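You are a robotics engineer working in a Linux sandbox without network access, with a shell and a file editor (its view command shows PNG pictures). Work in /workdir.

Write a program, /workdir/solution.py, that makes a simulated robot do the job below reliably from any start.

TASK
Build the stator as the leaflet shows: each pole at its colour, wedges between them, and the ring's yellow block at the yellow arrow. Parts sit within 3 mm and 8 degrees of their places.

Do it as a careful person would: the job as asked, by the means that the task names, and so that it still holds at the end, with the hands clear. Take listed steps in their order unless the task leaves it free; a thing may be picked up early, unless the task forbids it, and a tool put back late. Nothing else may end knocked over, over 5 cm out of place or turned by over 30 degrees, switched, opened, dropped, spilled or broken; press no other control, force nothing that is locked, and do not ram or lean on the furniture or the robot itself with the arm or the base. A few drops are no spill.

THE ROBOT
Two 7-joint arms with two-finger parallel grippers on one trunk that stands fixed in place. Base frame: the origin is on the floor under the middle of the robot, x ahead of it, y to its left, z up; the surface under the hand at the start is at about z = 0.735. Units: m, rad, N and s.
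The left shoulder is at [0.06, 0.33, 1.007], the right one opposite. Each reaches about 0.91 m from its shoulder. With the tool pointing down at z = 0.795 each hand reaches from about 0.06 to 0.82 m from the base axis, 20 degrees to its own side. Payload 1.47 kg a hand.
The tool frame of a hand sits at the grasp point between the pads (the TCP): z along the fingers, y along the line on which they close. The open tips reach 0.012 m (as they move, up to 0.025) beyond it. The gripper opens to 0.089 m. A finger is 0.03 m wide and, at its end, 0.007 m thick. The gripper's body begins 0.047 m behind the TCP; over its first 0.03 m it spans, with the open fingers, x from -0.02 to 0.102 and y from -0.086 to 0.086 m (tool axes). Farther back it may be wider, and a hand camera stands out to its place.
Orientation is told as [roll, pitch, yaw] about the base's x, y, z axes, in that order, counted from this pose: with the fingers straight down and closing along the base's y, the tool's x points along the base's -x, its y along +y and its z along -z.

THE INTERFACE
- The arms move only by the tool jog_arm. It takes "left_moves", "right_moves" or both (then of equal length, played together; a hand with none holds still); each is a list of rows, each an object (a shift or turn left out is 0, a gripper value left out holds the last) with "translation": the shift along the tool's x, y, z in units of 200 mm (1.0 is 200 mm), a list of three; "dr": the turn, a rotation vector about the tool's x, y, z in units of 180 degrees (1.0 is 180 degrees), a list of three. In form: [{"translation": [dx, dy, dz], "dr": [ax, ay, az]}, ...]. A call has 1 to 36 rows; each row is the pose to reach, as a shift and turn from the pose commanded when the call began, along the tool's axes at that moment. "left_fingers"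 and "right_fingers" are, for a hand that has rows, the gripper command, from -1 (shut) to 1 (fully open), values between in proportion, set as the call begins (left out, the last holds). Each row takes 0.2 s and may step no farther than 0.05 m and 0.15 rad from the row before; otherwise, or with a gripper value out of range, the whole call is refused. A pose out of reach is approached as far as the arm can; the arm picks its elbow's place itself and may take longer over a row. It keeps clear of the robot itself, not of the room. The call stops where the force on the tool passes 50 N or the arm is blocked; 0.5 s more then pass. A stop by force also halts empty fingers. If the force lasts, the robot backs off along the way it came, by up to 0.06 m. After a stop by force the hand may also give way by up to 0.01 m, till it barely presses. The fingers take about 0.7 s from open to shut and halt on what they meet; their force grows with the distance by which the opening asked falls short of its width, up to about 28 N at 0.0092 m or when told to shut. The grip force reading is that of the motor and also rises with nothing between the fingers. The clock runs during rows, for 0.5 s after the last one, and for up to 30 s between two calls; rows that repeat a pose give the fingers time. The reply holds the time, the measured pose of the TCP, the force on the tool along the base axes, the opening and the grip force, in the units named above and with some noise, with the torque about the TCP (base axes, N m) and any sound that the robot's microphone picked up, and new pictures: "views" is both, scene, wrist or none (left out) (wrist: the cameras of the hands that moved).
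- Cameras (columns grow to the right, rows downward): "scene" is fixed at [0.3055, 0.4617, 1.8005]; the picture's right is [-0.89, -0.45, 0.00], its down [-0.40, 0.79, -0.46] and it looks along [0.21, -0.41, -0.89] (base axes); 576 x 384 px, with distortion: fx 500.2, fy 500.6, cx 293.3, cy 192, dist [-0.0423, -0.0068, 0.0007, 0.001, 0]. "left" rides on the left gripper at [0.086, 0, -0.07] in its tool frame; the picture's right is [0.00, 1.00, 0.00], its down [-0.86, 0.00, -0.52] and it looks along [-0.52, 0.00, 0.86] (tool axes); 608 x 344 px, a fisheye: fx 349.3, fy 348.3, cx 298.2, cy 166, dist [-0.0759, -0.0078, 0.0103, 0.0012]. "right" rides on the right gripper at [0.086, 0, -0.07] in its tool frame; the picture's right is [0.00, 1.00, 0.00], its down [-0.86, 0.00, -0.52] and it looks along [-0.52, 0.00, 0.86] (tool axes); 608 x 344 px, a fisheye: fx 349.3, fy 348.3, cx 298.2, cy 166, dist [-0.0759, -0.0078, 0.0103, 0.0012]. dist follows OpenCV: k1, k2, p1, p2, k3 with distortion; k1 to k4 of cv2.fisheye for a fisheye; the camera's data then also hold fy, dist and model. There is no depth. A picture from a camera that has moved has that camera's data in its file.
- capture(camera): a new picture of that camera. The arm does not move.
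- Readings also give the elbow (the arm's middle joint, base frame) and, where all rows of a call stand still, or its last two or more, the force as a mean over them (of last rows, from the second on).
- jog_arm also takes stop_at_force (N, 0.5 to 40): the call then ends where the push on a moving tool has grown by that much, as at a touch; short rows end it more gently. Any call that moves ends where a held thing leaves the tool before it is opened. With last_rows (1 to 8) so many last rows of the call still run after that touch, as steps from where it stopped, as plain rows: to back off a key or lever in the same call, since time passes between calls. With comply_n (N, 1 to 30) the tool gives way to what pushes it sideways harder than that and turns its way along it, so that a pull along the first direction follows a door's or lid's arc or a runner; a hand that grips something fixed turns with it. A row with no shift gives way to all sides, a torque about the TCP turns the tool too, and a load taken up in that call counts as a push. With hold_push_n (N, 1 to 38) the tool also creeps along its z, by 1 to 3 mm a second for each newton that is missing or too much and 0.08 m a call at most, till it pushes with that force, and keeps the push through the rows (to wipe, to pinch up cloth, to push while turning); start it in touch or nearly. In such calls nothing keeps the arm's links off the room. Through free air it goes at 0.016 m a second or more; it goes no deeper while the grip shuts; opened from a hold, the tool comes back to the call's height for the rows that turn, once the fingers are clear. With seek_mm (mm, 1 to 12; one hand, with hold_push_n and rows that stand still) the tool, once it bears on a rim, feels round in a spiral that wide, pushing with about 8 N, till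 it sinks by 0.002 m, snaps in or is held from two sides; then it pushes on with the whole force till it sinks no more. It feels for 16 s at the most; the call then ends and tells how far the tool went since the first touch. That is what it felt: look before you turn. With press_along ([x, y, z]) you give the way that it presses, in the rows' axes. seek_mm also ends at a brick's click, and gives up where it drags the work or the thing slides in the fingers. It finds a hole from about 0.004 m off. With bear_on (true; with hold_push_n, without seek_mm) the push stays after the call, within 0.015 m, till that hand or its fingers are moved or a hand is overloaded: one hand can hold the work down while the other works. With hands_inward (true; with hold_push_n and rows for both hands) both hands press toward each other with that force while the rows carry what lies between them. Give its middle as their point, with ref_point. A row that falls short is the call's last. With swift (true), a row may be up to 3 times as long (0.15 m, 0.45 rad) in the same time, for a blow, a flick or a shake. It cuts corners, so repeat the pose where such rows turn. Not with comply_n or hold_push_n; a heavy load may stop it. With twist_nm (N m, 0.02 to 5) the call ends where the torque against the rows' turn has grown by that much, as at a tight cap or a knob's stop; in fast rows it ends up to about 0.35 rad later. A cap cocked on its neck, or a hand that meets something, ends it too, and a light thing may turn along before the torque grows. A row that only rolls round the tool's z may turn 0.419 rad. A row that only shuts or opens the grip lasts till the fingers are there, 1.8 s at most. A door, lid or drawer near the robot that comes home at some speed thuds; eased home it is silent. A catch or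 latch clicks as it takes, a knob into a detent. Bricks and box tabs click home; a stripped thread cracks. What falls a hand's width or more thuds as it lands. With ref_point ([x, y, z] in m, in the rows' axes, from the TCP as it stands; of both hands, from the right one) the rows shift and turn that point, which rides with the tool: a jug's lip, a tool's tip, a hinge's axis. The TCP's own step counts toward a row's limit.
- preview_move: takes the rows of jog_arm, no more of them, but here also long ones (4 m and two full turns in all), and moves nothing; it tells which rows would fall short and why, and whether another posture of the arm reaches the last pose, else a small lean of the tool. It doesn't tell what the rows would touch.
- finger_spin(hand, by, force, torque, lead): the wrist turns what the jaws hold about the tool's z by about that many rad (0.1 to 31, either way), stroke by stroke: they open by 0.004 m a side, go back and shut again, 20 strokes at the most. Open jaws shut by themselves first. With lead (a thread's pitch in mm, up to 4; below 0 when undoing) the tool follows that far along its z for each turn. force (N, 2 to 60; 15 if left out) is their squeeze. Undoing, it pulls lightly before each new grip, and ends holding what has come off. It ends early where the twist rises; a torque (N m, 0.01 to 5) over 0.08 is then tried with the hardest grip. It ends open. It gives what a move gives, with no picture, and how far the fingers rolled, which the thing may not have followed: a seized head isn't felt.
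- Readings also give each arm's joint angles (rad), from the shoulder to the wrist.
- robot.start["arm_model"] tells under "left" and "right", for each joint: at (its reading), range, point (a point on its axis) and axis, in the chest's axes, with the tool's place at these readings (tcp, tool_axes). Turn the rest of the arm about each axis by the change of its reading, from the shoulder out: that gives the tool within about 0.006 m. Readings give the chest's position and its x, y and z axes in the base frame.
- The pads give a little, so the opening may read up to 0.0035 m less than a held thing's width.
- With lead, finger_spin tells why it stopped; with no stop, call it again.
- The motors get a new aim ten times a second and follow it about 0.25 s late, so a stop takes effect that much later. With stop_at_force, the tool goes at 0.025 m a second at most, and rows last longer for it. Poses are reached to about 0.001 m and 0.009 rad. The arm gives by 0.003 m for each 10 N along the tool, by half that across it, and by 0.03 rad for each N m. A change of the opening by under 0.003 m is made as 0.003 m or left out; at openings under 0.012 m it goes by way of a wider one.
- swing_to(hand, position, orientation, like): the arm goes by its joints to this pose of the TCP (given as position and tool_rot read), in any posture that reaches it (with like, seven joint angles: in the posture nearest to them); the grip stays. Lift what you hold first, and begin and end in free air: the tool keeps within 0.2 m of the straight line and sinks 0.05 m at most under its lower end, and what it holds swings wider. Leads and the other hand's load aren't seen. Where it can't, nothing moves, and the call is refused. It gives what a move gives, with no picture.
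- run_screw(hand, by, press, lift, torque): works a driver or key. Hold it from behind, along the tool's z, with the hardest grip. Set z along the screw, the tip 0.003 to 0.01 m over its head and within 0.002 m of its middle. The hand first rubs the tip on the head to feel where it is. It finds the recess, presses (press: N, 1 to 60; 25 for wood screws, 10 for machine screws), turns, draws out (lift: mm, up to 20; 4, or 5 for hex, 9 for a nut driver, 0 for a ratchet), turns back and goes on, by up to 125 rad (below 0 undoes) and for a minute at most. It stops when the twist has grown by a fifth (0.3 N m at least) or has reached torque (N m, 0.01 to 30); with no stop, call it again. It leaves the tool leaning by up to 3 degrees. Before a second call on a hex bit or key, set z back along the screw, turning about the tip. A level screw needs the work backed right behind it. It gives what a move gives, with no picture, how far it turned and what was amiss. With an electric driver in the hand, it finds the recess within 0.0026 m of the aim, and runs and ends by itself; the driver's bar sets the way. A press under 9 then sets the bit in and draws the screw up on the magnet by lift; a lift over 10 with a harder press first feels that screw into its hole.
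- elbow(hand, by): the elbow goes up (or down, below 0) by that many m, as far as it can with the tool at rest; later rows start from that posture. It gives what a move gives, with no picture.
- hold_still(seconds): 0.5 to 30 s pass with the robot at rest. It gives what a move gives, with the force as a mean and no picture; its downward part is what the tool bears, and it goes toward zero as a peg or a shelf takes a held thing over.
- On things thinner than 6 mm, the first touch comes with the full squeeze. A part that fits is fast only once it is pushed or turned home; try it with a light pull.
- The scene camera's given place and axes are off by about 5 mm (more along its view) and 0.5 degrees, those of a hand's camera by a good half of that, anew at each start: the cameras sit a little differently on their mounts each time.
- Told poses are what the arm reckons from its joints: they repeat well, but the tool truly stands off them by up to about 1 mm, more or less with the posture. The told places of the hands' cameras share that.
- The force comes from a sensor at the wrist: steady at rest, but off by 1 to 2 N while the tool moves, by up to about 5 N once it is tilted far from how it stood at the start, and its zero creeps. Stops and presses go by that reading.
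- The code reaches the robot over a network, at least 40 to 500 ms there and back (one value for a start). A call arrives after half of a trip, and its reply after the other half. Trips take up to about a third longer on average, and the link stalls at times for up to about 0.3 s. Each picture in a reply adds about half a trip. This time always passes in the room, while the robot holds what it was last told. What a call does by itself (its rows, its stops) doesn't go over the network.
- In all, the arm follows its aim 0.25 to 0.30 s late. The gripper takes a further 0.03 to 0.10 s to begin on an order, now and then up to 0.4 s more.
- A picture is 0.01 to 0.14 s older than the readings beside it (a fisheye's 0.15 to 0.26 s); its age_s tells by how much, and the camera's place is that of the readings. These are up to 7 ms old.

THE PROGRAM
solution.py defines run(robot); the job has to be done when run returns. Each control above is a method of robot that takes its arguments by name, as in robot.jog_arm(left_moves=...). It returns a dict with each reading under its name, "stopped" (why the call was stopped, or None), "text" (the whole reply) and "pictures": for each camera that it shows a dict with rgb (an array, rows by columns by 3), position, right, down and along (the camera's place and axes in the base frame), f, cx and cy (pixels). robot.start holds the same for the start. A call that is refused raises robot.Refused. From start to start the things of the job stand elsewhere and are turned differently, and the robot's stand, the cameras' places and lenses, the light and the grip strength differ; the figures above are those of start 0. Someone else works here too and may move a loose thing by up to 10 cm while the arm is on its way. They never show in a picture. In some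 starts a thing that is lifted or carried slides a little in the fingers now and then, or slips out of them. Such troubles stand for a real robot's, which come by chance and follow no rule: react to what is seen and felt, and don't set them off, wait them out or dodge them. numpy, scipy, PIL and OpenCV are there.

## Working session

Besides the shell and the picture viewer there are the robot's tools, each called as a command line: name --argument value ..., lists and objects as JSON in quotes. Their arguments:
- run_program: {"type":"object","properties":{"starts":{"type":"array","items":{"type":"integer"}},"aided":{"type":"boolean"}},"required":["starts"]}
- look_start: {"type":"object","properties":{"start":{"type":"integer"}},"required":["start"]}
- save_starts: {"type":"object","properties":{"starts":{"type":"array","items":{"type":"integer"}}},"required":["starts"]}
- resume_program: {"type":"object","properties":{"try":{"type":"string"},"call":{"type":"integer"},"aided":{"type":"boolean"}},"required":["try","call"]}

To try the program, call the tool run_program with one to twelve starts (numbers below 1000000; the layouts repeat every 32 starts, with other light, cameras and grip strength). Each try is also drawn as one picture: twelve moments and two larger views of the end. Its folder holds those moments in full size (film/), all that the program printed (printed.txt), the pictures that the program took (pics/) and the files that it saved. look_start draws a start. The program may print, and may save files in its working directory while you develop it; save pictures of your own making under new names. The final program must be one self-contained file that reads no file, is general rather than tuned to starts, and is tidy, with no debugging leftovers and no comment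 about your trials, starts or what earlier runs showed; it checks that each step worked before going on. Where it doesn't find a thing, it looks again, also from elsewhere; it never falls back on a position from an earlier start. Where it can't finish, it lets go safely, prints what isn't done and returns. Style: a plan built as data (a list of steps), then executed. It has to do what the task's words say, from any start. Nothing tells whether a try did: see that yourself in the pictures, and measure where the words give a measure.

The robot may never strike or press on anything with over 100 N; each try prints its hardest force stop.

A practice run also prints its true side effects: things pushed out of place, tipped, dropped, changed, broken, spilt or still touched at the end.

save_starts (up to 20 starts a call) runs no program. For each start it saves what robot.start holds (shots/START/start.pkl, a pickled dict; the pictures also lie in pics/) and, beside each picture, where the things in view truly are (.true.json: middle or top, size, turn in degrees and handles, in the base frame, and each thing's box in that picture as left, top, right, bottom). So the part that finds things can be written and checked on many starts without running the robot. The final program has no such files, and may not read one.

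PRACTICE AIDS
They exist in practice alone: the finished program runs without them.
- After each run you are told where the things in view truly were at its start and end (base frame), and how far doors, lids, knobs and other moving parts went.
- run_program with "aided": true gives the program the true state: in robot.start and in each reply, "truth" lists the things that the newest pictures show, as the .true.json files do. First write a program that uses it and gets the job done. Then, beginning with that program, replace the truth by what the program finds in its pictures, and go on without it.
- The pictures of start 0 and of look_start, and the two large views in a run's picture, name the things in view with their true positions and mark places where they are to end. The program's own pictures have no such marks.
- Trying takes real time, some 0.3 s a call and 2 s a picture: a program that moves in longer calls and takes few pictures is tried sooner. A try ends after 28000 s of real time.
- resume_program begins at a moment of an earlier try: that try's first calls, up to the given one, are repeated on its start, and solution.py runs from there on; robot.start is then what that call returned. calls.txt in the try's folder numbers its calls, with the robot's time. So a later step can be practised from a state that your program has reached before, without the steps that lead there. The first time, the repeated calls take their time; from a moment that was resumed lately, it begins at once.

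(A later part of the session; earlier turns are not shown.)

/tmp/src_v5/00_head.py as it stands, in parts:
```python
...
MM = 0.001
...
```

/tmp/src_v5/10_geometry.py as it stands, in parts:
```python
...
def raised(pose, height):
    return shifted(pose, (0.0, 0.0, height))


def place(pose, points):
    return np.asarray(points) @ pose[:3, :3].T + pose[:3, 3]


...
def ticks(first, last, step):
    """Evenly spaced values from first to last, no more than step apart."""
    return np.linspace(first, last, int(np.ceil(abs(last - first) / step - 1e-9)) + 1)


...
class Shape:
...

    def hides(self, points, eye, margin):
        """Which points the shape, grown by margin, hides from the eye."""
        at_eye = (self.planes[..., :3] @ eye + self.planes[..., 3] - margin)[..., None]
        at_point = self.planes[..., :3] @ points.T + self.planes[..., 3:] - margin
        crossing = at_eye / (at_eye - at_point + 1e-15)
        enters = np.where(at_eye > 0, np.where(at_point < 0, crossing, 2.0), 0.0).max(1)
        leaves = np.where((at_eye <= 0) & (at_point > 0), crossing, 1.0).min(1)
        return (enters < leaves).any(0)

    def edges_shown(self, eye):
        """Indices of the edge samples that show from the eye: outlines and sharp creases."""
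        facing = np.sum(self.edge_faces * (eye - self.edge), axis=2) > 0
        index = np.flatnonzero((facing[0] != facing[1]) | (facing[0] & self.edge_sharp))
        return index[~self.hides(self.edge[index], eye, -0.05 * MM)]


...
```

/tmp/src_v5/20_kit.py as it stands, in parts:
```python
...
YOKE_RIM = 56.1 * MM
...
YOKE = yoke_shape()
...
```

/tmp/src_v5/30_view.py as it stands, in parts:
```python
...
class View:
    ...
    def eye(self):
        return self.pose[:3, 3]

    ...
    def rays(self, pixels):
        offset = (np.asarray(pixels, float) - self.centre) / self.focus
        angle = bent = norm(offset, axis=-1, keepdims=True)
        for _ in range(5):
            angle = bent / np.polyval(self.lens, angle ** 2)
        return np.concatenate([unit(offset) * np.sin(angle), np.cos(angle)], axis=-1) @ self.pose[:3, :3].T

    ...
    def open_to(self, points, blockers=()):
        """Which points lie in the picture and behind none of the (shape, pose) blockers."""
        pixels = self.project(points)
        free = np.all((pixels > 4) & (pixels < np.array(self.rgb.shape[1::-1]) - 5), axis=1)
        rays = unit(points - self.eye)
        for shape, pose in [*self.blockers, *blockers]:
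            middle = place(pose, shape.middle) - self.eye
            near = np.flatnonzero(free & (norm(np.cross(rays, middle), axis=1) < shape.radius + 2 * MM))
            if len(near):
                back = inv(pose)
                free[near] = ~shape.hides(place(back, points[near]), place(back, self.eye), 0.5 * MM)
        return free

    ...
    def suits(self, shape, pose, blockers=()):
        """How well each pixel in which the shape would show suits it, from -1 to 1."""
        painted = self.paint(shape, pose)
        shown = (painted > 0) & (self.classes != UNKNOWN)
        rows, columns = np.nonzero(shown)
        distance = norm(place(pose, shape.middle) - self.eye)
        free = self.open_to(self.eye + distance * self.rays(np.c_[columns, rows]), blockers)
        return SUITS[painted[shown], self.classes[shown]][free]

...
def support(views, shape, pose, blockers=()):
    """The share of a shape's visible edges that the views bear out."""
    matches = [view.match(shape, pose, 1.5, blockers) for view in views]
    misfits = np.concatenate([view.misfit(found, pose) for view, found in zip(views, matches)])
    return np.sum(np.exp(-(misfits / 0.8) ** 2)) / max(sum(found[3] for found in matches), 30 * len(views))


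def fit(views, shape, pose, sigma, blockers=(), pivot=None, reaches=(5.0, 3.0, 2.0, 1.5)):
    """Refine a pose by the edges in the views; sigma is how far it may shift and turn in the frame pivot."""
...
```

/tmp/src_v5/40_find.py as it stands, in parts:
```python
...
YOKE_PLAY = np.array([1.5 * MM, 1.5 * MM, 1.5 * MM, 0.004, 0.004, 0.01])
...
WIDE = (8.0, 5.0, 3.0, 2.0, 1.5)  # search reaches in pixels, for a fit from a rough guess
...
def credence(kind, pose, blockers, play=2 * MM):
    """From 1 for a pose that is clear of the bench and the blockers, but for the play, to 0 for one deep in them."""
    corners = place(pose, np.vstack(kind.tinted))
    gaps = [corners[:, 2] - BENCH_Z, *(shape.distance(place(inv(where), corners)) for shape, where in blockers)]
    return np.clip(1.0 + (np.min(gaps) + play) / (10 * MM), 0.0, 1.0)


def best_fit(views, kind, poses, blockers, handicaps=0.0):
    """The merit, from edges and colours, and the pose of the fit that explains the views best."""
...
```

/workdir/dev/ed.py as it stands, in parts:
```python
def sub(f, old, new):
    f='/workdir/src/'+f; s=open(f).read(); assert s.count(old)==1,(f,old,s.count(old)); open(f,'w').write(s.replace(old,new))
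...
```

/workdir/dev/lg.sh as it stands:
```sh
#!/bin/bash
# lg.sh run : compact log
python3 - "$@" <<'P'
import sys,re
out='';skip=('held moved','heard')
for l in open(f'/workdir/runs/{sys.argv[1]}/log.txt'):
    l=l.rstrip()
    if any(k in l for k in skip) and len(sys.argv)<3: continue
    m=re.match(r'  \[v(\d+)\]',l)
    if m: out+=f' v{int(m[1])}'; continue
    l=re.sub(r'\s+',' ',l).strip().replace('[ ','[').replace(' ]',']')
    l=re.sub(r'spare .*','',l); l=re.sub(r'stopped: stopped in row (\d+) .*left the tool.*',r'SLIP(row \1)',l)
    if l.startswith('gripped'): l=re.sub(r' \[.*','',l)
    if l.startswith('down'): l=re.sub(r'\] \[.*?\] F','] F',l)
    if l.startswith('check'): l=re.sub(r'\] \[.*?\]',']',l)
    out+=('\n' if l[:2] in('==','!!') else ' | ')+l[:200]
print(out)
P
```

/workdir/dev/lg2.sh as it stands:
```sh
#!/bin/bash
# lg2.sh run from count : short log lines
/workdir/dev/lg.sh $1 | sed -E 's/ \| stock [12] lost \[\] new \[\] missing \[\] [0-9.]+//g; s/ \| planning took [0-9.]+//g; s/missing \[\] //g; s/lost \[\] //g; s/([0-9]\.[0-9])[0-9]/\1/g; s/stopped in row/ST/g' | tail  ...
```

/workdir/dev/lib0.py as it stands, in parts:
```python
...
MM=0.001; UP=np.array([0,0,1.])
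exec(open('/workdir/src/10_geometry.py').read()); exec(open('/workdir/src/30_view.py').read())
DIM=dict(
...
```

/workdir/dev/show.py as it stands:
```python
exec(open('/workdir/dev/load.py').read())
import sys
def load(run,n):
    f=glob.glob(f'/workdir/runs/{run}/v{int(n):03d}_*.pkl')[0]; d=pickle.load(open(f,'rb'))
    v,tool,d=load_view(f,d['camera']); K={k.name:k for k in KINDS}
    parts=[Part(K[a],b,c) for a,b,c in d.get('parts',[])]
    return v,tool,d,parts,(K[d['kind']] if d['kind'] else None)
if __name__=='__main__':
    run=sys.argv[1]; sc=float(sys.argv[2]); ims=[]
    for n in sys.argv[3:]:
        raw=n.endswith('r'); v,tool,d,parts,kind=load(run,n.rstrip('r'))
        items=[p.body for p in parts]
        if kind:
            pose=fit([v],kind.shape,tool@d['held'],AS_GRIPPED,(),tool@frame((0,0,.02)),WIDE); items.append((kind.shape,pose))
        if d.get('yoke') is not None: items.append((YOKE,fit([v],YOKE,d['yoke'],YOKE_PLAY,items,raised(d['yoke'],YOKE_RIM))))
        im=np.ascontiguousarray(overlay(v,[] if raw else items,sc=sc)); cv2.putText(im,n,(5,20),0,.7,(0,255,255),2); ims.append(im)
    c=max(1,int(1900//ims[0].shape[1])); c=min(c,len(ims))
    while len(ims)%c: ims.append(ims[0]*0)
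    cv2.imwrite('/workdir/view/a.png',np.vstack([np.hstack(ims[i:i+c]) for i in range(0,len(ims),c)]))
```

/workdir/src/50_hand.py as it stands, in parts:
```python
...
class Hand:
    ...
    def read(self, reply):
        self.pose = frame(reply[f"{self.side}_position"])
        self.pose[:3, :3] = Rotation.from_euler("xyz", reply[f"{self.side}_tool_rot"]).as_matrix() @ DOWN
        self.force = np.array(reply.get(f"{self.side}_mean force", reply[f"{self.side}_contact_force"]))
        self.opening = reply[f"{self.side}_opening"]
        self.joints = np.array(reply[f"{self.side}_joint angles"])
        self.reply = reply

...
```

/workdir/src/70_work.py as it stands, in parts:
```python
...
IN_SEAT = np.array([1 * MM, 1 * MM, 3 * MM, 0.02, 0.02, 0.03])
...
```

```bash
cd /workdir && dev/lg2.sh 024_start336 1 400 400
```

```text
 v1 v2 v3 v4 v5 | stock 1 new 6 missing ['wedge', 'ring'] 1.3 v6 v7 v8 v9 | stock 1 new [('wedge', [586, -261, 779], 0), ('wedge', [586, -323, 779], 0), ('wedge', [586, -199, 779], 0), ('wedge', [651, -323, 779], 0), ('wedge', [651, -199, 779], 0), ('ring', [771, -264 v10 v11 | stock 2 new [('wedge', [651, -262, 780], 0)] 0.6 v12 | sight 0.7
== red pole right 1 1.1 lean 19.9 [617.2 115.4 784.9] tilt 0.1 gripcost 0.3 gap 6.0 -> [658.9 -73.9 759.1] 0 | gripped 14.0 14.0 | SLIP(row 4)
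!! seat red pole 1: the red pole slipped out of the fingers [611.6 115.5 919.4] 58.3 v13 v14 v15 | stock 2 new [('red pole', [615, 112, 785], 0)] 1.0 v16 | sight 0.6
== red pole right 1 1.2 lean 29.9 [615.3 112.9 784.9] tilt 0.1 gripcost 0.4 gap 6.0 -> [658.9 -73.9 759.1] 0 | gripped 14.0 14.0 v17 | in hand 0.6 | down [-0.5 0.3 0.1] F [-0.4 0. 0.3] True  v18 | check [-0. 0. -0.6] 0.6
== PUSH 12.0 yoke was [701.2 -49.5 747.1] v19 | sight 0.3 | weak 0.1 | stock 1 lost ['red pole', 'white pole'] new [('red pole', [799, 115, 785], 0), ('white pole', [782, 199, 785], 0)] 0.4 v20 v21 | weak 0.1 | weak 0.0 | stock 2 lost ['white pole', 'blue pole'] new [('white pole', [707, 192, 784], 0), ('blue pole', [705, 115, 784], 0)] 3.8 v22 | sight 0.6
== red pole left 0 6.6 lean 40.1 [798.7 115.3 784.9] tilt 0.1 gripcost 0.4 gap 6.0 -> [745.5 -36.6 759.] 0 | gripped 18.0 18.0 v23 | in hand 0.7
!! seat red pole 2: the yoke isn't where it was [735.2 -42.4 939.2] 137.8 v24 v25 v26 v27 v28 v29 | stock 2 new [('red pole', [798, 115, 783], 0), ('white pole', [706, 191, 784], 0), ('blue pole', [705, 116, 783], 0), ('blue pole', [614, 191, 783], 0), ('ring', [771, -265, 766], 0), ('white  v30 | stock 1 new [] missing ['wedge'] 0.1 v31 | stock 1 new [('wedge', [586, -261, 780], 0), ('wedge', [58
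== red pole left 0 6.4 lean 39.9 [798.2 114.4 782.9] tilt 0.0 gripcost 0.4 gap 6.0 -> [744.3 -25.3 759.4] 0 | gripped 18.0 18.0 v33 | in hand 0.6 | down [0.2 -0.1 -2.] F [-1.5 -0.8 -2.] False  v34 | check [0.5 -0.3 1.6] 0.7 v35 | sight 0.6
== white pole left 0 0.9 lean 19.9 [706.7 191.9 784.1] tilt 0.0 gripcost 0.3 gap 6.0 -> [701.9 -0.9 759.4] 0 | gripped 14.0 14.0 v36 | in hand 0.7 | down [-0. 0. -0.9] F [0.2 1.3 -1.] True  v37 | check [-0.1 -0.4 0.8] 0.5 v38 | sight 0.7
== white pole left 1 1.5 lean 30.1 [781.7 198.8 783.9] tilt 0.1 gripcost 0.4 gap 6.0 -> [702. -98.6 759.4] 0 | gripped 14.0 14.0 v39 | in hand 0.5 | down [-0.1 0.1 -1.4] F [-0.7 -1.5 -1.5] False  v40 | check [-0.5 0.1 -0.2] 0.6 v41 | sight 0.6
== blue pole left 0 0.5 lean 19.9 [704.7 115.2 783.4] tilt 0.0 gripcost 0.1 gap 6.0 -> [659.6 -25.3 759.5] 0 | gripped 18.0 18.0 v42 | in hand 0.6 | down [0. -0.2 -1.3] F [1.2 -0.2 -1.6] False  v43 | check [-0.4 0.2 -0.2] 0.6 v44 | sight 0.6
== blue pole left None 6.9 lean 0.1 [614.8 190.2 783.4] tilt 0.1 gripcost 0.0 gap 6.0 -> [591.9 163. 747.5] 0 | gripped 18.0 18.0 v45 | in hand 0.7 | set down [-0. -0.2 0.3] [0.4 0.9 -2.] v46 | sight 0.6
== blue pole left 1 1.0 lean 29.8 [591.7 160.9 785.2] tilt 0.1 gripcost 0.2 gap 6.0 -> [744.3 -74.1 759.4] 0 | gripped 18.0 18.0 v47 | in hand 0.7 | down [0.2 -0. -0.4] F [-1.7 0. -0.4] False  v48 | check [-0.3 -0.1 -2.1] 0.6
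== PUSH 5.0 yoke was [702. -49.7 747.4] v49 | weak 0.5 | sight 0.4 | weak 0.3 | stock 1 lost ['wedge', 'wedge'] new [('wedge', [652, -200, 780], 0), ('wedge', [587, -200, 780], 0)] 0.4 v50 v51 v52 | sight 0.7
== wedge left 1 0.9 lean 30.1 [586.6 -200.2 781.] tilt 0.1 gripcost 0.2 gap 6.0 -> [728.4 -11.7 775.4] 0 | gripped 16.0 15.6 v53 | in hand 0.7 | down [0.1 -0.6 15.7] F [1.4 -0.2 -1.3] False  v54 | check [0.1 0.1 14.9] 0.5 | pressed 1.3 [-0.7 1.4 4.3] v55 | check [0.2 0.1 0.] 0.4 v56 | sight 0.7
== wedge right 2 0.4 lean 19.9 [651.3 -323.3 779.9] tilt 0.0 gripcost 0.1 gap 6.0 -> [679.1 -11.7 775.4] 0 | gripped 16.0 15.6 v57 | in hand 0.6 | down [0.1 -0.2 15.6] F [-0.3 -1.1 -0.6] False  v58 | check [0.2 -0.1 0.7] 0.5 v59 | sight 0.8
== wedge right 3 0.3 lean 0.0 [586.3 -323.4 780.4] tilt 0.0 gripcost 0.0 gap 6.0 -> [654.4 -54.4 775.5] 0 | gripped 15.7 15.6 v60 | in hand 0.7 | down [0.1 -0.5 15.2] F [-1. -0.2 -0.5] False  v61 | check [0.2 -0.2 1.2] 0.5 v62 | sight 0.6
== wedge right 4 0.4 lean 20.2 [585.7 -261.6 780.3] tilt 0.2 gripcost 0.1 gap 6.0 -> [679. -97.1 775.5] 0 | gripped 16.0 15.6 | SLIP(row 4)
!! seat wedge 4: the wedge slipped out of the fingers [585.7 -262.5 934.4] 513.9 v63 v64 v65 v66 v67 v68 | stock 2 new [('wedge', [651, -261, 779], 0), ('wedge', [651, -199, 779], 0), ('wedge', [529, -259, 752], 75)] missing ['ring'] 7.0 v69 | stock 1 new [] missing ['ring'] 0.0 v70 | weak 0.4 | stock 1 new [('ring', [771, -264, 766], 0)] 0.2
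== PUSH 12.0 yoke was [701.2 -49.5 747.1] v71 | sight 0.0 | weak 0.0 | weak 0.0 | stock 1 lost ['wedge', 'wedge', 'ring'] new [('wedge', [651, -261, 779], 0), ('wedge', [651, -200, 779], 0), ('ring', [771, -264, 766], 0)] 0.5 v72 v73 v74 | sight 0.6
== wedge right 5 0.4 lean 20.1 [651. -260.3 781.4] tilt 0.1 gripcost 0.1 gap 6.0 -> [717.5 -83.9 775.] 0 | gripped 16.0 15.6 v75 | in hand 0.6
!! seat wedge 4: the yoke isn't where it was [718. -83.9 934.9] 586.8 v76 v77 v78 v79 v80 v81 | stock 2 new [('ring', [772, -264, 767], 0)] missing ['wedge'] 1.1 v82 | stock 1 new [] missing ['wedge'] 0.0 v83 | stock 1 new [('wedge', [651, -199, 780], 0)] missing ['wedge'] 0.3 v84 v85 | stock 2 new [('wedge', [651, -262, 779], 0), ('wedge', [529, -259, 754], 105)] 3.1 v86 | sight 0.6
== wedge right 4 0.4 lean 20.0 [650.8 -199. 779.7] tilt 0.0 gripcost 0.1 gap 6.0 -> [676.7 -92.2 775.4] 0 | gripped 16.0 15.6 | SLIP(row 12)
!! seat wedge 4: the wedge slipped out of the fingers [663.8 -123. 935.5] 658.0 v87 v88 v89 | stock 2 new [('wedge', [664, -177, 755], 90)] 3.0 v90 | sight 0.5
== wedge right 0 5.6 lean 40.0 [651.5 -261.6 780.3] tilt 0.0 gripcost 0.4 gap 6.0 -> [750.7 -49.5 775.2] 0 | gripped 16.0 15.6 v91 | in hand 0.6 | down [0.3 -0.6 16.] F [1.1 -0. -0.6] False  v92 | check [0.4 -0.5 0.2] 0.6 v93 v94 | sight 0.9
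== wedge right None 9.1 lean 18.9 [529.6 -260.2 753.1] tilt 75.2 gripcost 1.2 gap 6.0 -> [635.4 -347.1 747.6] 0 | gripped 20.0 22.9 v95 | in hand 0.7 | set down [-0.6 -0.3 0.9] [1.3 0.1 0.2] v96 | sight 0.6
== wedge right 5 0.4 lean 20.2 [635.9 -348.2 780.7] tilt 0.2 gripcost 0.1 gap 6.0 -> [726. -92.2 775.3] 0 | gripped 16.0 15.6 v97 | in hand 0.6 | down [-0.1 0.7 15.8] F [0.8 2. -0.2] False  v98 | check [0.3 -0. 0.4] 0.5 v99 v100 | sight 0.7
== wedge right None 33.3 lean 50.0 [663.7 -177.9 755.1] tilt 90.0 gripcost 7.7 gap 6.0 -> [619.4 -373.4 769.5] 90 | gripped 65.5 64.7 v101 | in hand 0.8 | set down [0.5 -0.2 -0.4] [0.9 0.4 0.6] v102 v103 | stock 2 new [('wedge', [589, -386, 756], 90)] 2.6 v104 v105 | sight 0.9
== wedge right None 9.3 lean 29.9 [589.1 -385.6 755.9] tilt 89.9 gripcost 1.2 gap 6.0 -> [591.4 -262.1 747.6] 0 | gripped 18.7 22.9 v106 | in hand 0.7 | set down [0.7 0.1 1.1] [0.7 0. 0.3] v107 | sight 0.7
== wedge right 4 0.4 lean 19.7 [589.7 -263.1 781.] tilt 0.2 gripcost 0.1 gap 6.0 -> [676.7 -92.2 775.4] 0 | gripped 15.7 15.6 v108 | in hand 0.6 | down [-0.1 0.3 15.7] F [-0.5 1. 0.5] False  v109 | check [-0. 0.1 0.8] 0.6 v110 | sight 0.7
== ring right 0 0.5 lean 9.9 [771.4 -264.6 766.1] tilt 0.1 gripcost 0.0 gap 6.0 -> [701.4 -49.5 824.1] 0 | gripped 18.0 17.6 v111 | in hand 0.7 | down [0.8 -0.3 -0.1] F [1.3 0.6 2.1] False  v112 | check [1.4 0.3 0.7] 0.6
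```

```bash
cd /workdir && export OMP_NUM_THREADS=1 && cat dev/zz.py | head -30; python dev/show.py 024_start323 1.5 35r 77r 58r 46r
```

```text
# zz.py size run:n ... : zoom on the yoke (or x,y mm), raw; with 'o' suffix overlay of the next view's stock
exec(open('/workdir/dev/show.py').read().split("if __name__")[0])
size=int(sys.argv[1]); ims=[]
for a in sys.argv[2:]:
    run,n,*xy=a.split(':'); run=glob.glob(f'/workdir/runs/{run.split("_")[0]}_start{run.split("_")[1]}')[0].split('/')[-1]
    v,tool,d,parts,kind=load(run,n.rstrip('o')); items=[]
    if n.endswith('o'): items=[p.body for p in load(run,int(n[:-1])+1)[3] if p.seat is None]
    c=np.array([*map(float,xy[0].split(',')),790])/1000 if xy else d['yoke'][:3,3]+(0,0,.05)
    u=v.project(c); r=(0.06 if xy else 0.1)*350/norm(c-v.eye); sc=3
    im=np.ascontiguousarray(overlay(v,items,sc=sc)); M=np.array([[size/(2*r*sc),0,0],[0,size/(2*r*sc),0]]); M[:,2]=size/2-M[0,0]*u*sc
    im=cv2.warpAffine(im,M,(size,size),flags=cv2.INTER_AREA); cv2.putText(im,a,(5,20),0,.6,(0,255,255),2); ims.append(im)
c=min(len(ims),1920//size)
while len(ims)%c: ims.append(ims[0]*0)
cv2.imwrite('/workdir/view/a.png',np.vstack([np.hstack(ims[i:i+c]) for i in range(0,len(ims),c)]))
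```

View /workdir/view/a.png

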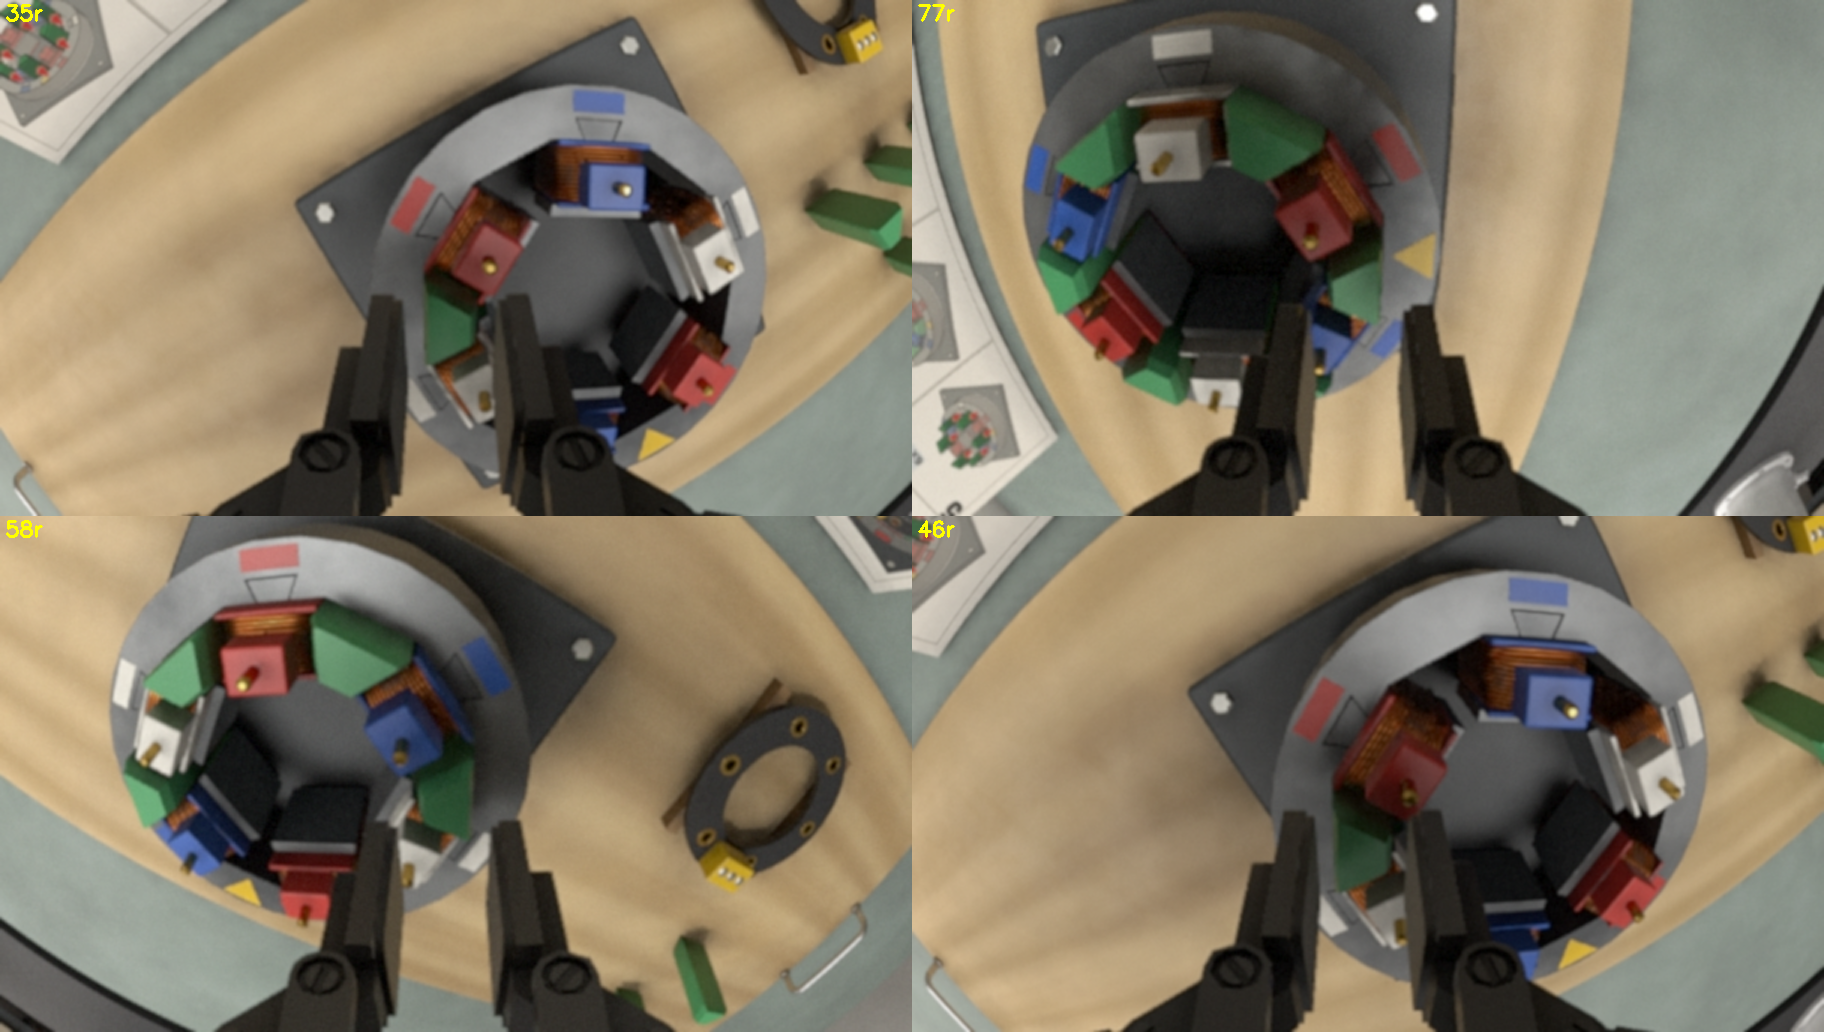

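```bash
cd /workdir && export OMP_NUM_THREADS=1 && cat > dev/tc.py <<'EOF'
# tc.py run n seat : the check of a wedge
exec(open('/workdir/dev/show.py').read().split("if __name__")[0])
v,tool,d,parts,kind=load(sys.argv[1],sys.argv[2]); part=[p for p in parts if p.seat is None and norm((p.middle-d['yoke'][:3,3])[:2])<.07][-1]
kind=part.kind; blockers=[(YOKE,d['yoke']),*(p.body for p in parts if p is not part)]
yoke=fit([v],YOKE,d['yoke'],YOKE_PLAY,[p.body for p in parts],raised(d['yoke'],YOKE_RIM),(12.0,*WIDE))
print('yoke diff',(yoke-d['yoke'])[:3,3]*1000)
for p in parts:
    if p.seat is not None: print(p.kind.name,((inv(d['yoke']@p.kind.seats[p.seat])@p.pose)[:3,3]*1000).round(1))
goal=yoke@kind.seats[int(sys.argv[3])]
for h in ticks(0,.024,.004):
    pose=fit([v],kind.shape,raised(goal,h),IN_SEAT,blockers); s=v.suits(kind.shape,pose,blockers)
    print(h,((inv(goal)@pose)[:3,3]*1000).round(1),'support',round(support([v],kind.shape,pose,blockers),2),'cred',round(credence(kind,pose,blockers),2),'suit',s.sum().round(),len(s))
EOF
python dev/tc.py 024_start323 77 3; python dev/tc.py 024_start323 35 1; python dev/tc.py 024_start323 58 5
```

```text
yoke diff [-0.26585422 -0.11752345 -0.28086338]
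red pole [ 0.3  0.3 -0. ]
red pole [-0.3 -0.2 -0.1]
white pole [-0.3  0.2 -0.1]
white pole [ 0.3 -0.1 -0. ]
blue pole [-0.   0.4 -0.1]
blue pole [ 0.  -0.3 -0.1]
wedge [-0.4 -0.  -0.1]
wedge [-0.2  0.3 -0.1]
wedge [-0.1 -0.3 -0.1]
wedge [ 0.2 -0.2 -0. ]
wedge [0.4 0.1 0. ]
0.0 [0.1 0.3 1.5] support 0.57 cred 1.0 suit 354.0 966
0.004 [-0.1  0.3  4.1] support 0.47 cred 1.0 suit 402.0 1118
0.008 [-0.1  0.2  7.7] support 0.45 cred 1.0 suit 574.0 1627
0.012 [ 0.   0.2 11.8] support 0.39 cred 1.0 suit 848.0 2273
0.016 [ 0.2  0.3 15.1] support 0.33 cred 1.0 suit 698.0 2540
0.02 [ 0.2 -0.2 20.8] support 0.25 cred 1.0 suit 123.0 3215
0.024 [ 0.2 -0.1 24.6] support 0.24 cred 1.0 suit -272.0 3660
yoke diff [-3.53949026  3.18278946  0.21547512]
red pole [-0.4  0.4  1.2]
red pole [ 0.1 -0.3  0.5]
white pole [-0.4 -0.2  1.3]
white pole [0.4 0.1 1.9]
blue pole [ 0.2 -0.5  0.4]
blue pole [0.3 0.2 1.4]
0.0 [ 0.1 -0.2  1.4] support 0.57 cred 1.0 suit 76.0 1115
0.004 [ 0.1 -0.4  3.3] support 0.59 cred 1.0 suit 114.0 1159
0.008 [ 0.  -0.1  7.2] support 0.41 cred 1.0 suit 175.0 1358
0.012 [ 0.1 -0.1 11.1] support 0.35 cred 1.0 suit 224.0 1600
0.016 [-0.3  0.2 17.4] support 0.34 cred 1.0 suit 529.0 2488
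0.02 [-0.3 -0.2 20. ] support 0.35 cred 1.0 suit 489.0 2624
0.024 [-0.1  0.7 24.2] support 0.3 cred 0.99 suit 396.0 2766
yoke diff [ 0.43027033 -4.75251588 -0.45827053]
red pole [-0.1  0.2 -0.4]
red pole [ 0.1 -0.1 -0.5]
white pole [-0.1 -0.1 -0.4]
white pole [ 0.1  0.2 -0.5]
blue pole [-0.2 -0.  -0.4]
blue pole [ 0.2  0.1 -0.5]
wedge [ 0.1 -0.1  0.4]
wedge [ 0.2 -0.1  0.2]
wedge [ 0.  -0.1  1.7]
0.0 [ 0.1 -0.   0.7] support 0.54 cred 0.83 suit 477.0 977
0.004 [0.2 0.2 1.4] support 0.54 cred 0.82 suit 535.0 1057
0.008 [ 0.1 -0.   7.3] support 0.41 cred 0.83 suit 752.0 1688
0.012 [ 0.1 -0.1 11.1] support 0.36 cred 0.84 suit 1078.0 2451
0.016 [ 0.  -0.  14.8] support 0.28 cred 0.87 suit 1068.0 2860
0.02 [-0.1 -0.1 19.4] support 0.23 cred 0.87 suit 940.0 3410
0.024 [-0.1 -0.1 24.3] support 0.2 cred 0.87 suit 438.0 4021
```

```bash
cd /workdir && export OMP_NUM_THREADS=1 && cat > dev/cl.py <<'EOF'
# cl.py run n... : class maps
exec(open('/workdir/dev/show.py').read().split("if __name__")[0])
pal=np.array([(255,0,0),(200,100,30),(0,0,255),(0,255,0),(255,255,0),(255,255,255),(120,120,120),(70,50,30),(220,190,140),(40,40,40),(255,0,255)],np.uint8)
ims=[]
for a in sys.argv[2:]:
    v,tool,d,parts,kind=load(sys.argv[1],a)
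    ims.append(np.hstack([(255*(v.rgb/255).clip(0,1)**.8).astype(np.uint8),pal[v.classes]]))
cv2.imwrite('/workdir/view/a.png',cv2.resize(np.vstack(ims),None,fx=1.5,fy=1.5,interpolation=cv2.INTER_NEAREST)[:,:,::-1])
EOF
python dev/cl.py 024_start323 77 35
```

```text
(no output)
```

View /workdir/view/a.png

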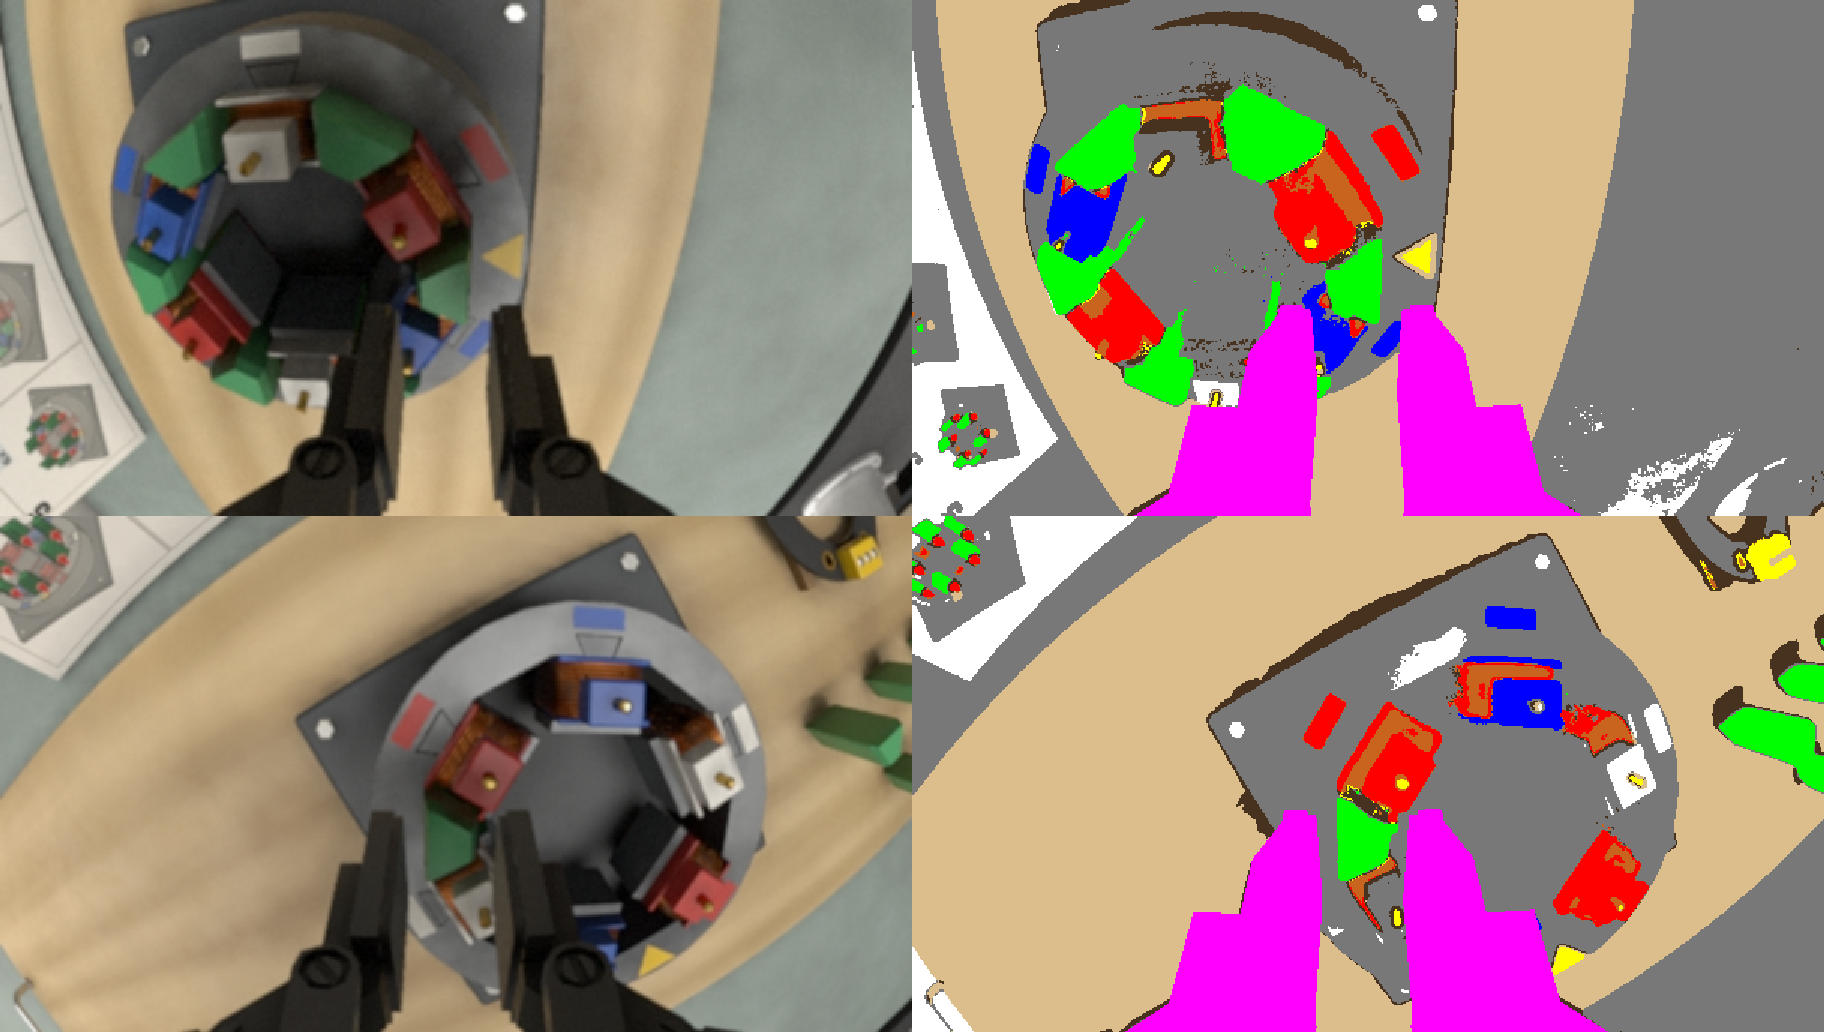

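```bash
cd /workdir && export OMP_NUM_THREADS=1 && cat dev/tr.py && cat > dev/tk.py <<'EOF'
# tk.py pattern out : all checks again
exec(open('/workdir/dev/show.py').read().split("if __name__")[0])
import re
out={}; t=time.time()
for run in sorted(sum([glob.glob('/workdir/runs/0'+p) for p in sys.argv[2:]],[])):
    if not glob.glob(run+'/log.txt'): continue
    L=open(run+'/log.txt').read()
    for pre,n in re.findall(r'\n([^\n]*)\n  \[v(\d+)\] t=[\d.]+\n  check',L):
        v,tool,d,parts,kind=load(run.split('/')[-1],n)
        c=[p for p in parts if p.seat is None and norm((p.middle-d['yoke'][:3,3])[:2])<.07]
        if not c: continue
        part=min(c,key=lambda p:norm((p.middle-place(tool,(0,0,.07)))[:2])); kind=part.kind
        blockers=[(YOKE,d['yoke']),*(p.body for p in parts if p is not part)]
        yoke=fit([v],YOKE,d['yoke'],YOKE_PLAY,[p.body for p in parts],raised(d['yoke'],YOKE_RIM),(12.0,*WIDE))
        goal=min((yoke@s for s in kind.seats),key=lambda g:norm((g-part.pose)[:2,3]))
        heights=ticks(0.0,max(16*MM,part.pose[2,3]-goal[2,3]+8*MM),4*MM)
        fits=[fit([v],kind.shape,raised(goal,h),IN_SEAT,blockers) for h in heights]
        m,pose=best_fit([v],kind,fits,blockers,0.08*(heights>0))
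        out[run.split('/')[-1],n]=(kind.name,'pressed' in pre,m,(inv(goal)@pose)[2,3]/MM)
pickle.dump(out,open(sys.argv[1],'wb')); print(len(out),time.time()-t)
EOF
python dev/tk.py /tmp/k_old1.pkl '22*' '24*' & python dev/tk.py /tmp/k_old2.pkl '13*' '20*' '21*'; wait
```

```text
# tr.py [cases] : regression of the stereo search on fallen parts
exec(open('/workdir/dev/show.py').read().split("if __name__")[0])
from multiprocessing import Pool
CASES="""012_5:48,49 012_6:60,61 012_7:23,24 012_9:25,26 014_10:81,82 014_10:157,158 014_23:26,27 014_8:11,12 014_8:45,46 014_8:63,64 014_9:50,51 014_9:75,76 015_11:69,70 015_14:70,71 015_6:60,61 020_215:27,28 020_215:46,47 020_215:95,96 020_220:32,33 020_220:34,35 020_220:44,45 020_220:46,47 020_220:50,51 020_221:33,34 020_222:80,81 020_222:82,83 020_222:84,85 020_222:86,87 020_224:31,32 020_226:54,55 020_226:56,57 020_226:60,61 020_226:62,63""".split()
def one(a):
    run,ns=a.split(':'); run=f'{run.split("_")[0]}_start{run.split("_")[1]}'; L=[load(run,n) for n in ns.split(',')]
    views=[l[0] for l in L]; yoke=L[0][2]['yoke']
    parts=[p for p in L[0][3] if p.seat is not None or (tilt_of(p.pose)<0.1 and norm((p.middle-yoke[:3,3])[:2])>0.1 and abs(p.pose[2,3]-BOARD_Z)<0.012)]
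    n=len(parts); t=time.time(); Search(views,yoke,parts).run(); out=[]
    for p in parts[n:]:
        if p.upright and abs(p.pose[2,3]-BOARD_Z)<0.004: continue
        bl=[(YOKE,yoke)]+[q.body for q in parts if q is not p]
        pen=max(-s.distance(place(inv(w),p.corners)).min() for s,w in bl+[(FIXTURES,yoke)])
        out.append(f"{p.kind.name} {(p.middle*1000).round().astype(int).tolist()} {np.degrees(tilt_of(p.pose)):.0f} m{best_fit(views,p.kind,[p.pose],bl)[0]:.2f} pen{pen*1000:.0f}")
    return f"{a} {'; '.join(out)} t{time.time()-t:.0f}"
with Pool(2) as pool:
    for r in pool.imap(one,sys.argv[1:] or CASES): print(r,flush=True)
225 58.5749192237854
301 76.79352855682373
```

```bash
cd /workdir && export OMP_NUM_THREADS=1 && python dev/tr.py > /tmp/tr_old.txt; python - <<'EOF'
exec(open('dev/ed.py').read())
sub('10_geometry.py','''    def hides(self, points, eye, margin):
        """Which points the shape, grown by margin, hides from the eye."""
''','''    def entry(self, points, eye, margin):
        """The share of the way from the eye to each point that is free of the shape, grown by margin."""
''')
sub('10_geometry.py','''        return (enters < leaves).any(0)
''','''        return np.where(enters < leaves, enters, 1.0).min(0)
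''')
sub('10_geometry.py','index[~self.hides(self.edge[index], eye, -0.05 * MM)]','index[self.entry(self.edge[index], eye, -0.05 * MM) == 1.0]')
sub('30_view.py','~shape.hides(place(back, points[near]), place(back, self.eye), 0.5 * MM)','shape.entry(place(back, points[near]), place(back, self.eye), 0.5 * MM) == 1.0')
sub('30_view.py','''        distance = norm(place(pose, shape.middle) - self.eye)
        free = self.open_to(self.eye + distance * self.rays(np.c_[columns, rows]), blockers)
''','''        rays = self.rays(np.c_[columns, rows]) * (norm(place(pose, shape.middle) - self.eye) + shape.radius)
        shares = shape.entry(place(inv(pose), self.eye + rays), place(inv(pose), self.eye), 1 * MM)
        free = self.open_to(self.eye + rays * shares[:, None], blockers)
''')
EOF
python dev/tk.py /tmp/k_new1.pkl '22*' '24*' & python dev/tk.py /tmp/k_new2.pkl '13*' '20*' '21*'; wait
python - <<'EOF'
import pickle,numpy as np
o={**pickle.load(open('/tmp/k_old1.pkl','rb')),**pickle.load(open('/tmp/k_old2.pkl','rb'))}
n={**pickle.load(open('/tmp/k_new1.pkl','rb')),**pickle.load(open('/tmp/k_new2.pkl','rb'))}
for k in o:
    if abs(o[k][3]-n[k][3])>1.0 or n[k][2]<0.45 or (o[k][3]<2.3)!=(n[k][3]<2.3): print(k,o[k][:2],np.round(o[k][2:],2),np.round(n[k][2:],2))
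for name in ('wedge','pole','ring'):
    print(name,[np.percentile([x[k][2] for k in x if name in x[k][0]],[0,5,50]).round(2) for x in (o,n)])
EOF
```

```text
225 58.252652406692505
301 79.50008058547974
('022_start289', '038') ('wedge', False) [ 0.48 10.54] [0.52 1.48]
('022_start291', '038') ('wedge', False) [ 0.49 15.72] [0.65 2.06]
('022_start291', '041') ('wedge', False) [ 0.49 13.36] [0.53 1.67]
('022_start291', '042') ('wedge', True) [ 0.53 10.67] [0.57 1.5 ]
('022_start292', '038') ('wedge', False) [ 0.43 11.1 ] [0.54 2.04]
('022_start292', '045') ('wedge', False) [0.58 3.92] [0.54 1.75]
('022_start300', '039') ('wedge', False) [ 0.55 16.98] [0.68 1.77]
('022_start304', '048') ('wedge', False) [ 0.56 15.32] [ 0.63 -0.44]
('024_start323', '035') ('wedge', False) [ 0.14 18.03] [0.45 1.41]
('024_start323', '058') ('wedge', False) [0.43 0.65] [0.45 0.65]
('024_start323', '077') ('wedge', False) [ 0.29 11.34] [0.57 1.51]
('024_start336', '054') ('wedge', False) [ 0.5  14.93] [0.66 1.39]
('024_start336', '055') ('wedge', True) [ 0.44 14.79] [0.5  1.62]
('024_start350', '076') ('wedge', False) [0.63 3.16] [0.54 0.91]
('024_start350', '094') ('wedge', False) [ 0.43 13.51] [0.49 2.21]
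('024_start350', '095') ('wedge', True) [ 0.55 20.08] [0.52 1.24]
('024_start350', '098') ('wedge', False) [ 0.48 17.95] [0.57 0.33]
('013_start111', '032') ('wedge', False) [0.73 3.64] [0.65 1.99]
('013_start111', '045') ('wedge', False) [0.85 4.85] [0.87 3.33]
('013_start113', '039') ('wedge', False) [ 0.45 11.18] [ 0.64 -0.4 ]
('013_start119', '044') ('wedge', False) [ 0.57 15.66] [0.65 1.94]
('013_start125', '047') ('wedge', False) [ 0.6  16.79] [0.63 1.64]
('020_start219', '084') ('wedge', False) [ 0.52 11.17] [0.72 0.45]
('020_start221', '013') ('red pole', False) [ 0.31 38.34] [ 0.31 38.34]
('020_start221', '058') ('wedge', False) [0.65 9.41] [0.69 6.95]
('020_start222', '049') ('blue pole', False) [0.68 2.98] [ 0.65 -0.84]
('020_start222', '070') ('wedge', False) [ 0.62 17.53] [0.77 3.07]
('020_start224', '106') ('wedge', False) [ 0.3  36.05] [ 0.3  36.05]
('021_start241', '020') ('white pole', False) [ 0.6  -0.41] [0.57 2.14]
wedge [array([0.14, 0.49, 0.65]), array([0.3 , 0.54, 0.66])]
pole [array([0.31, 0.55, 0.67]), array([0.31, 0.55, 0.67])]
ring [array([0.62, 0.66, 0.72]), array([0.62, 0.66, 0.72])]
```

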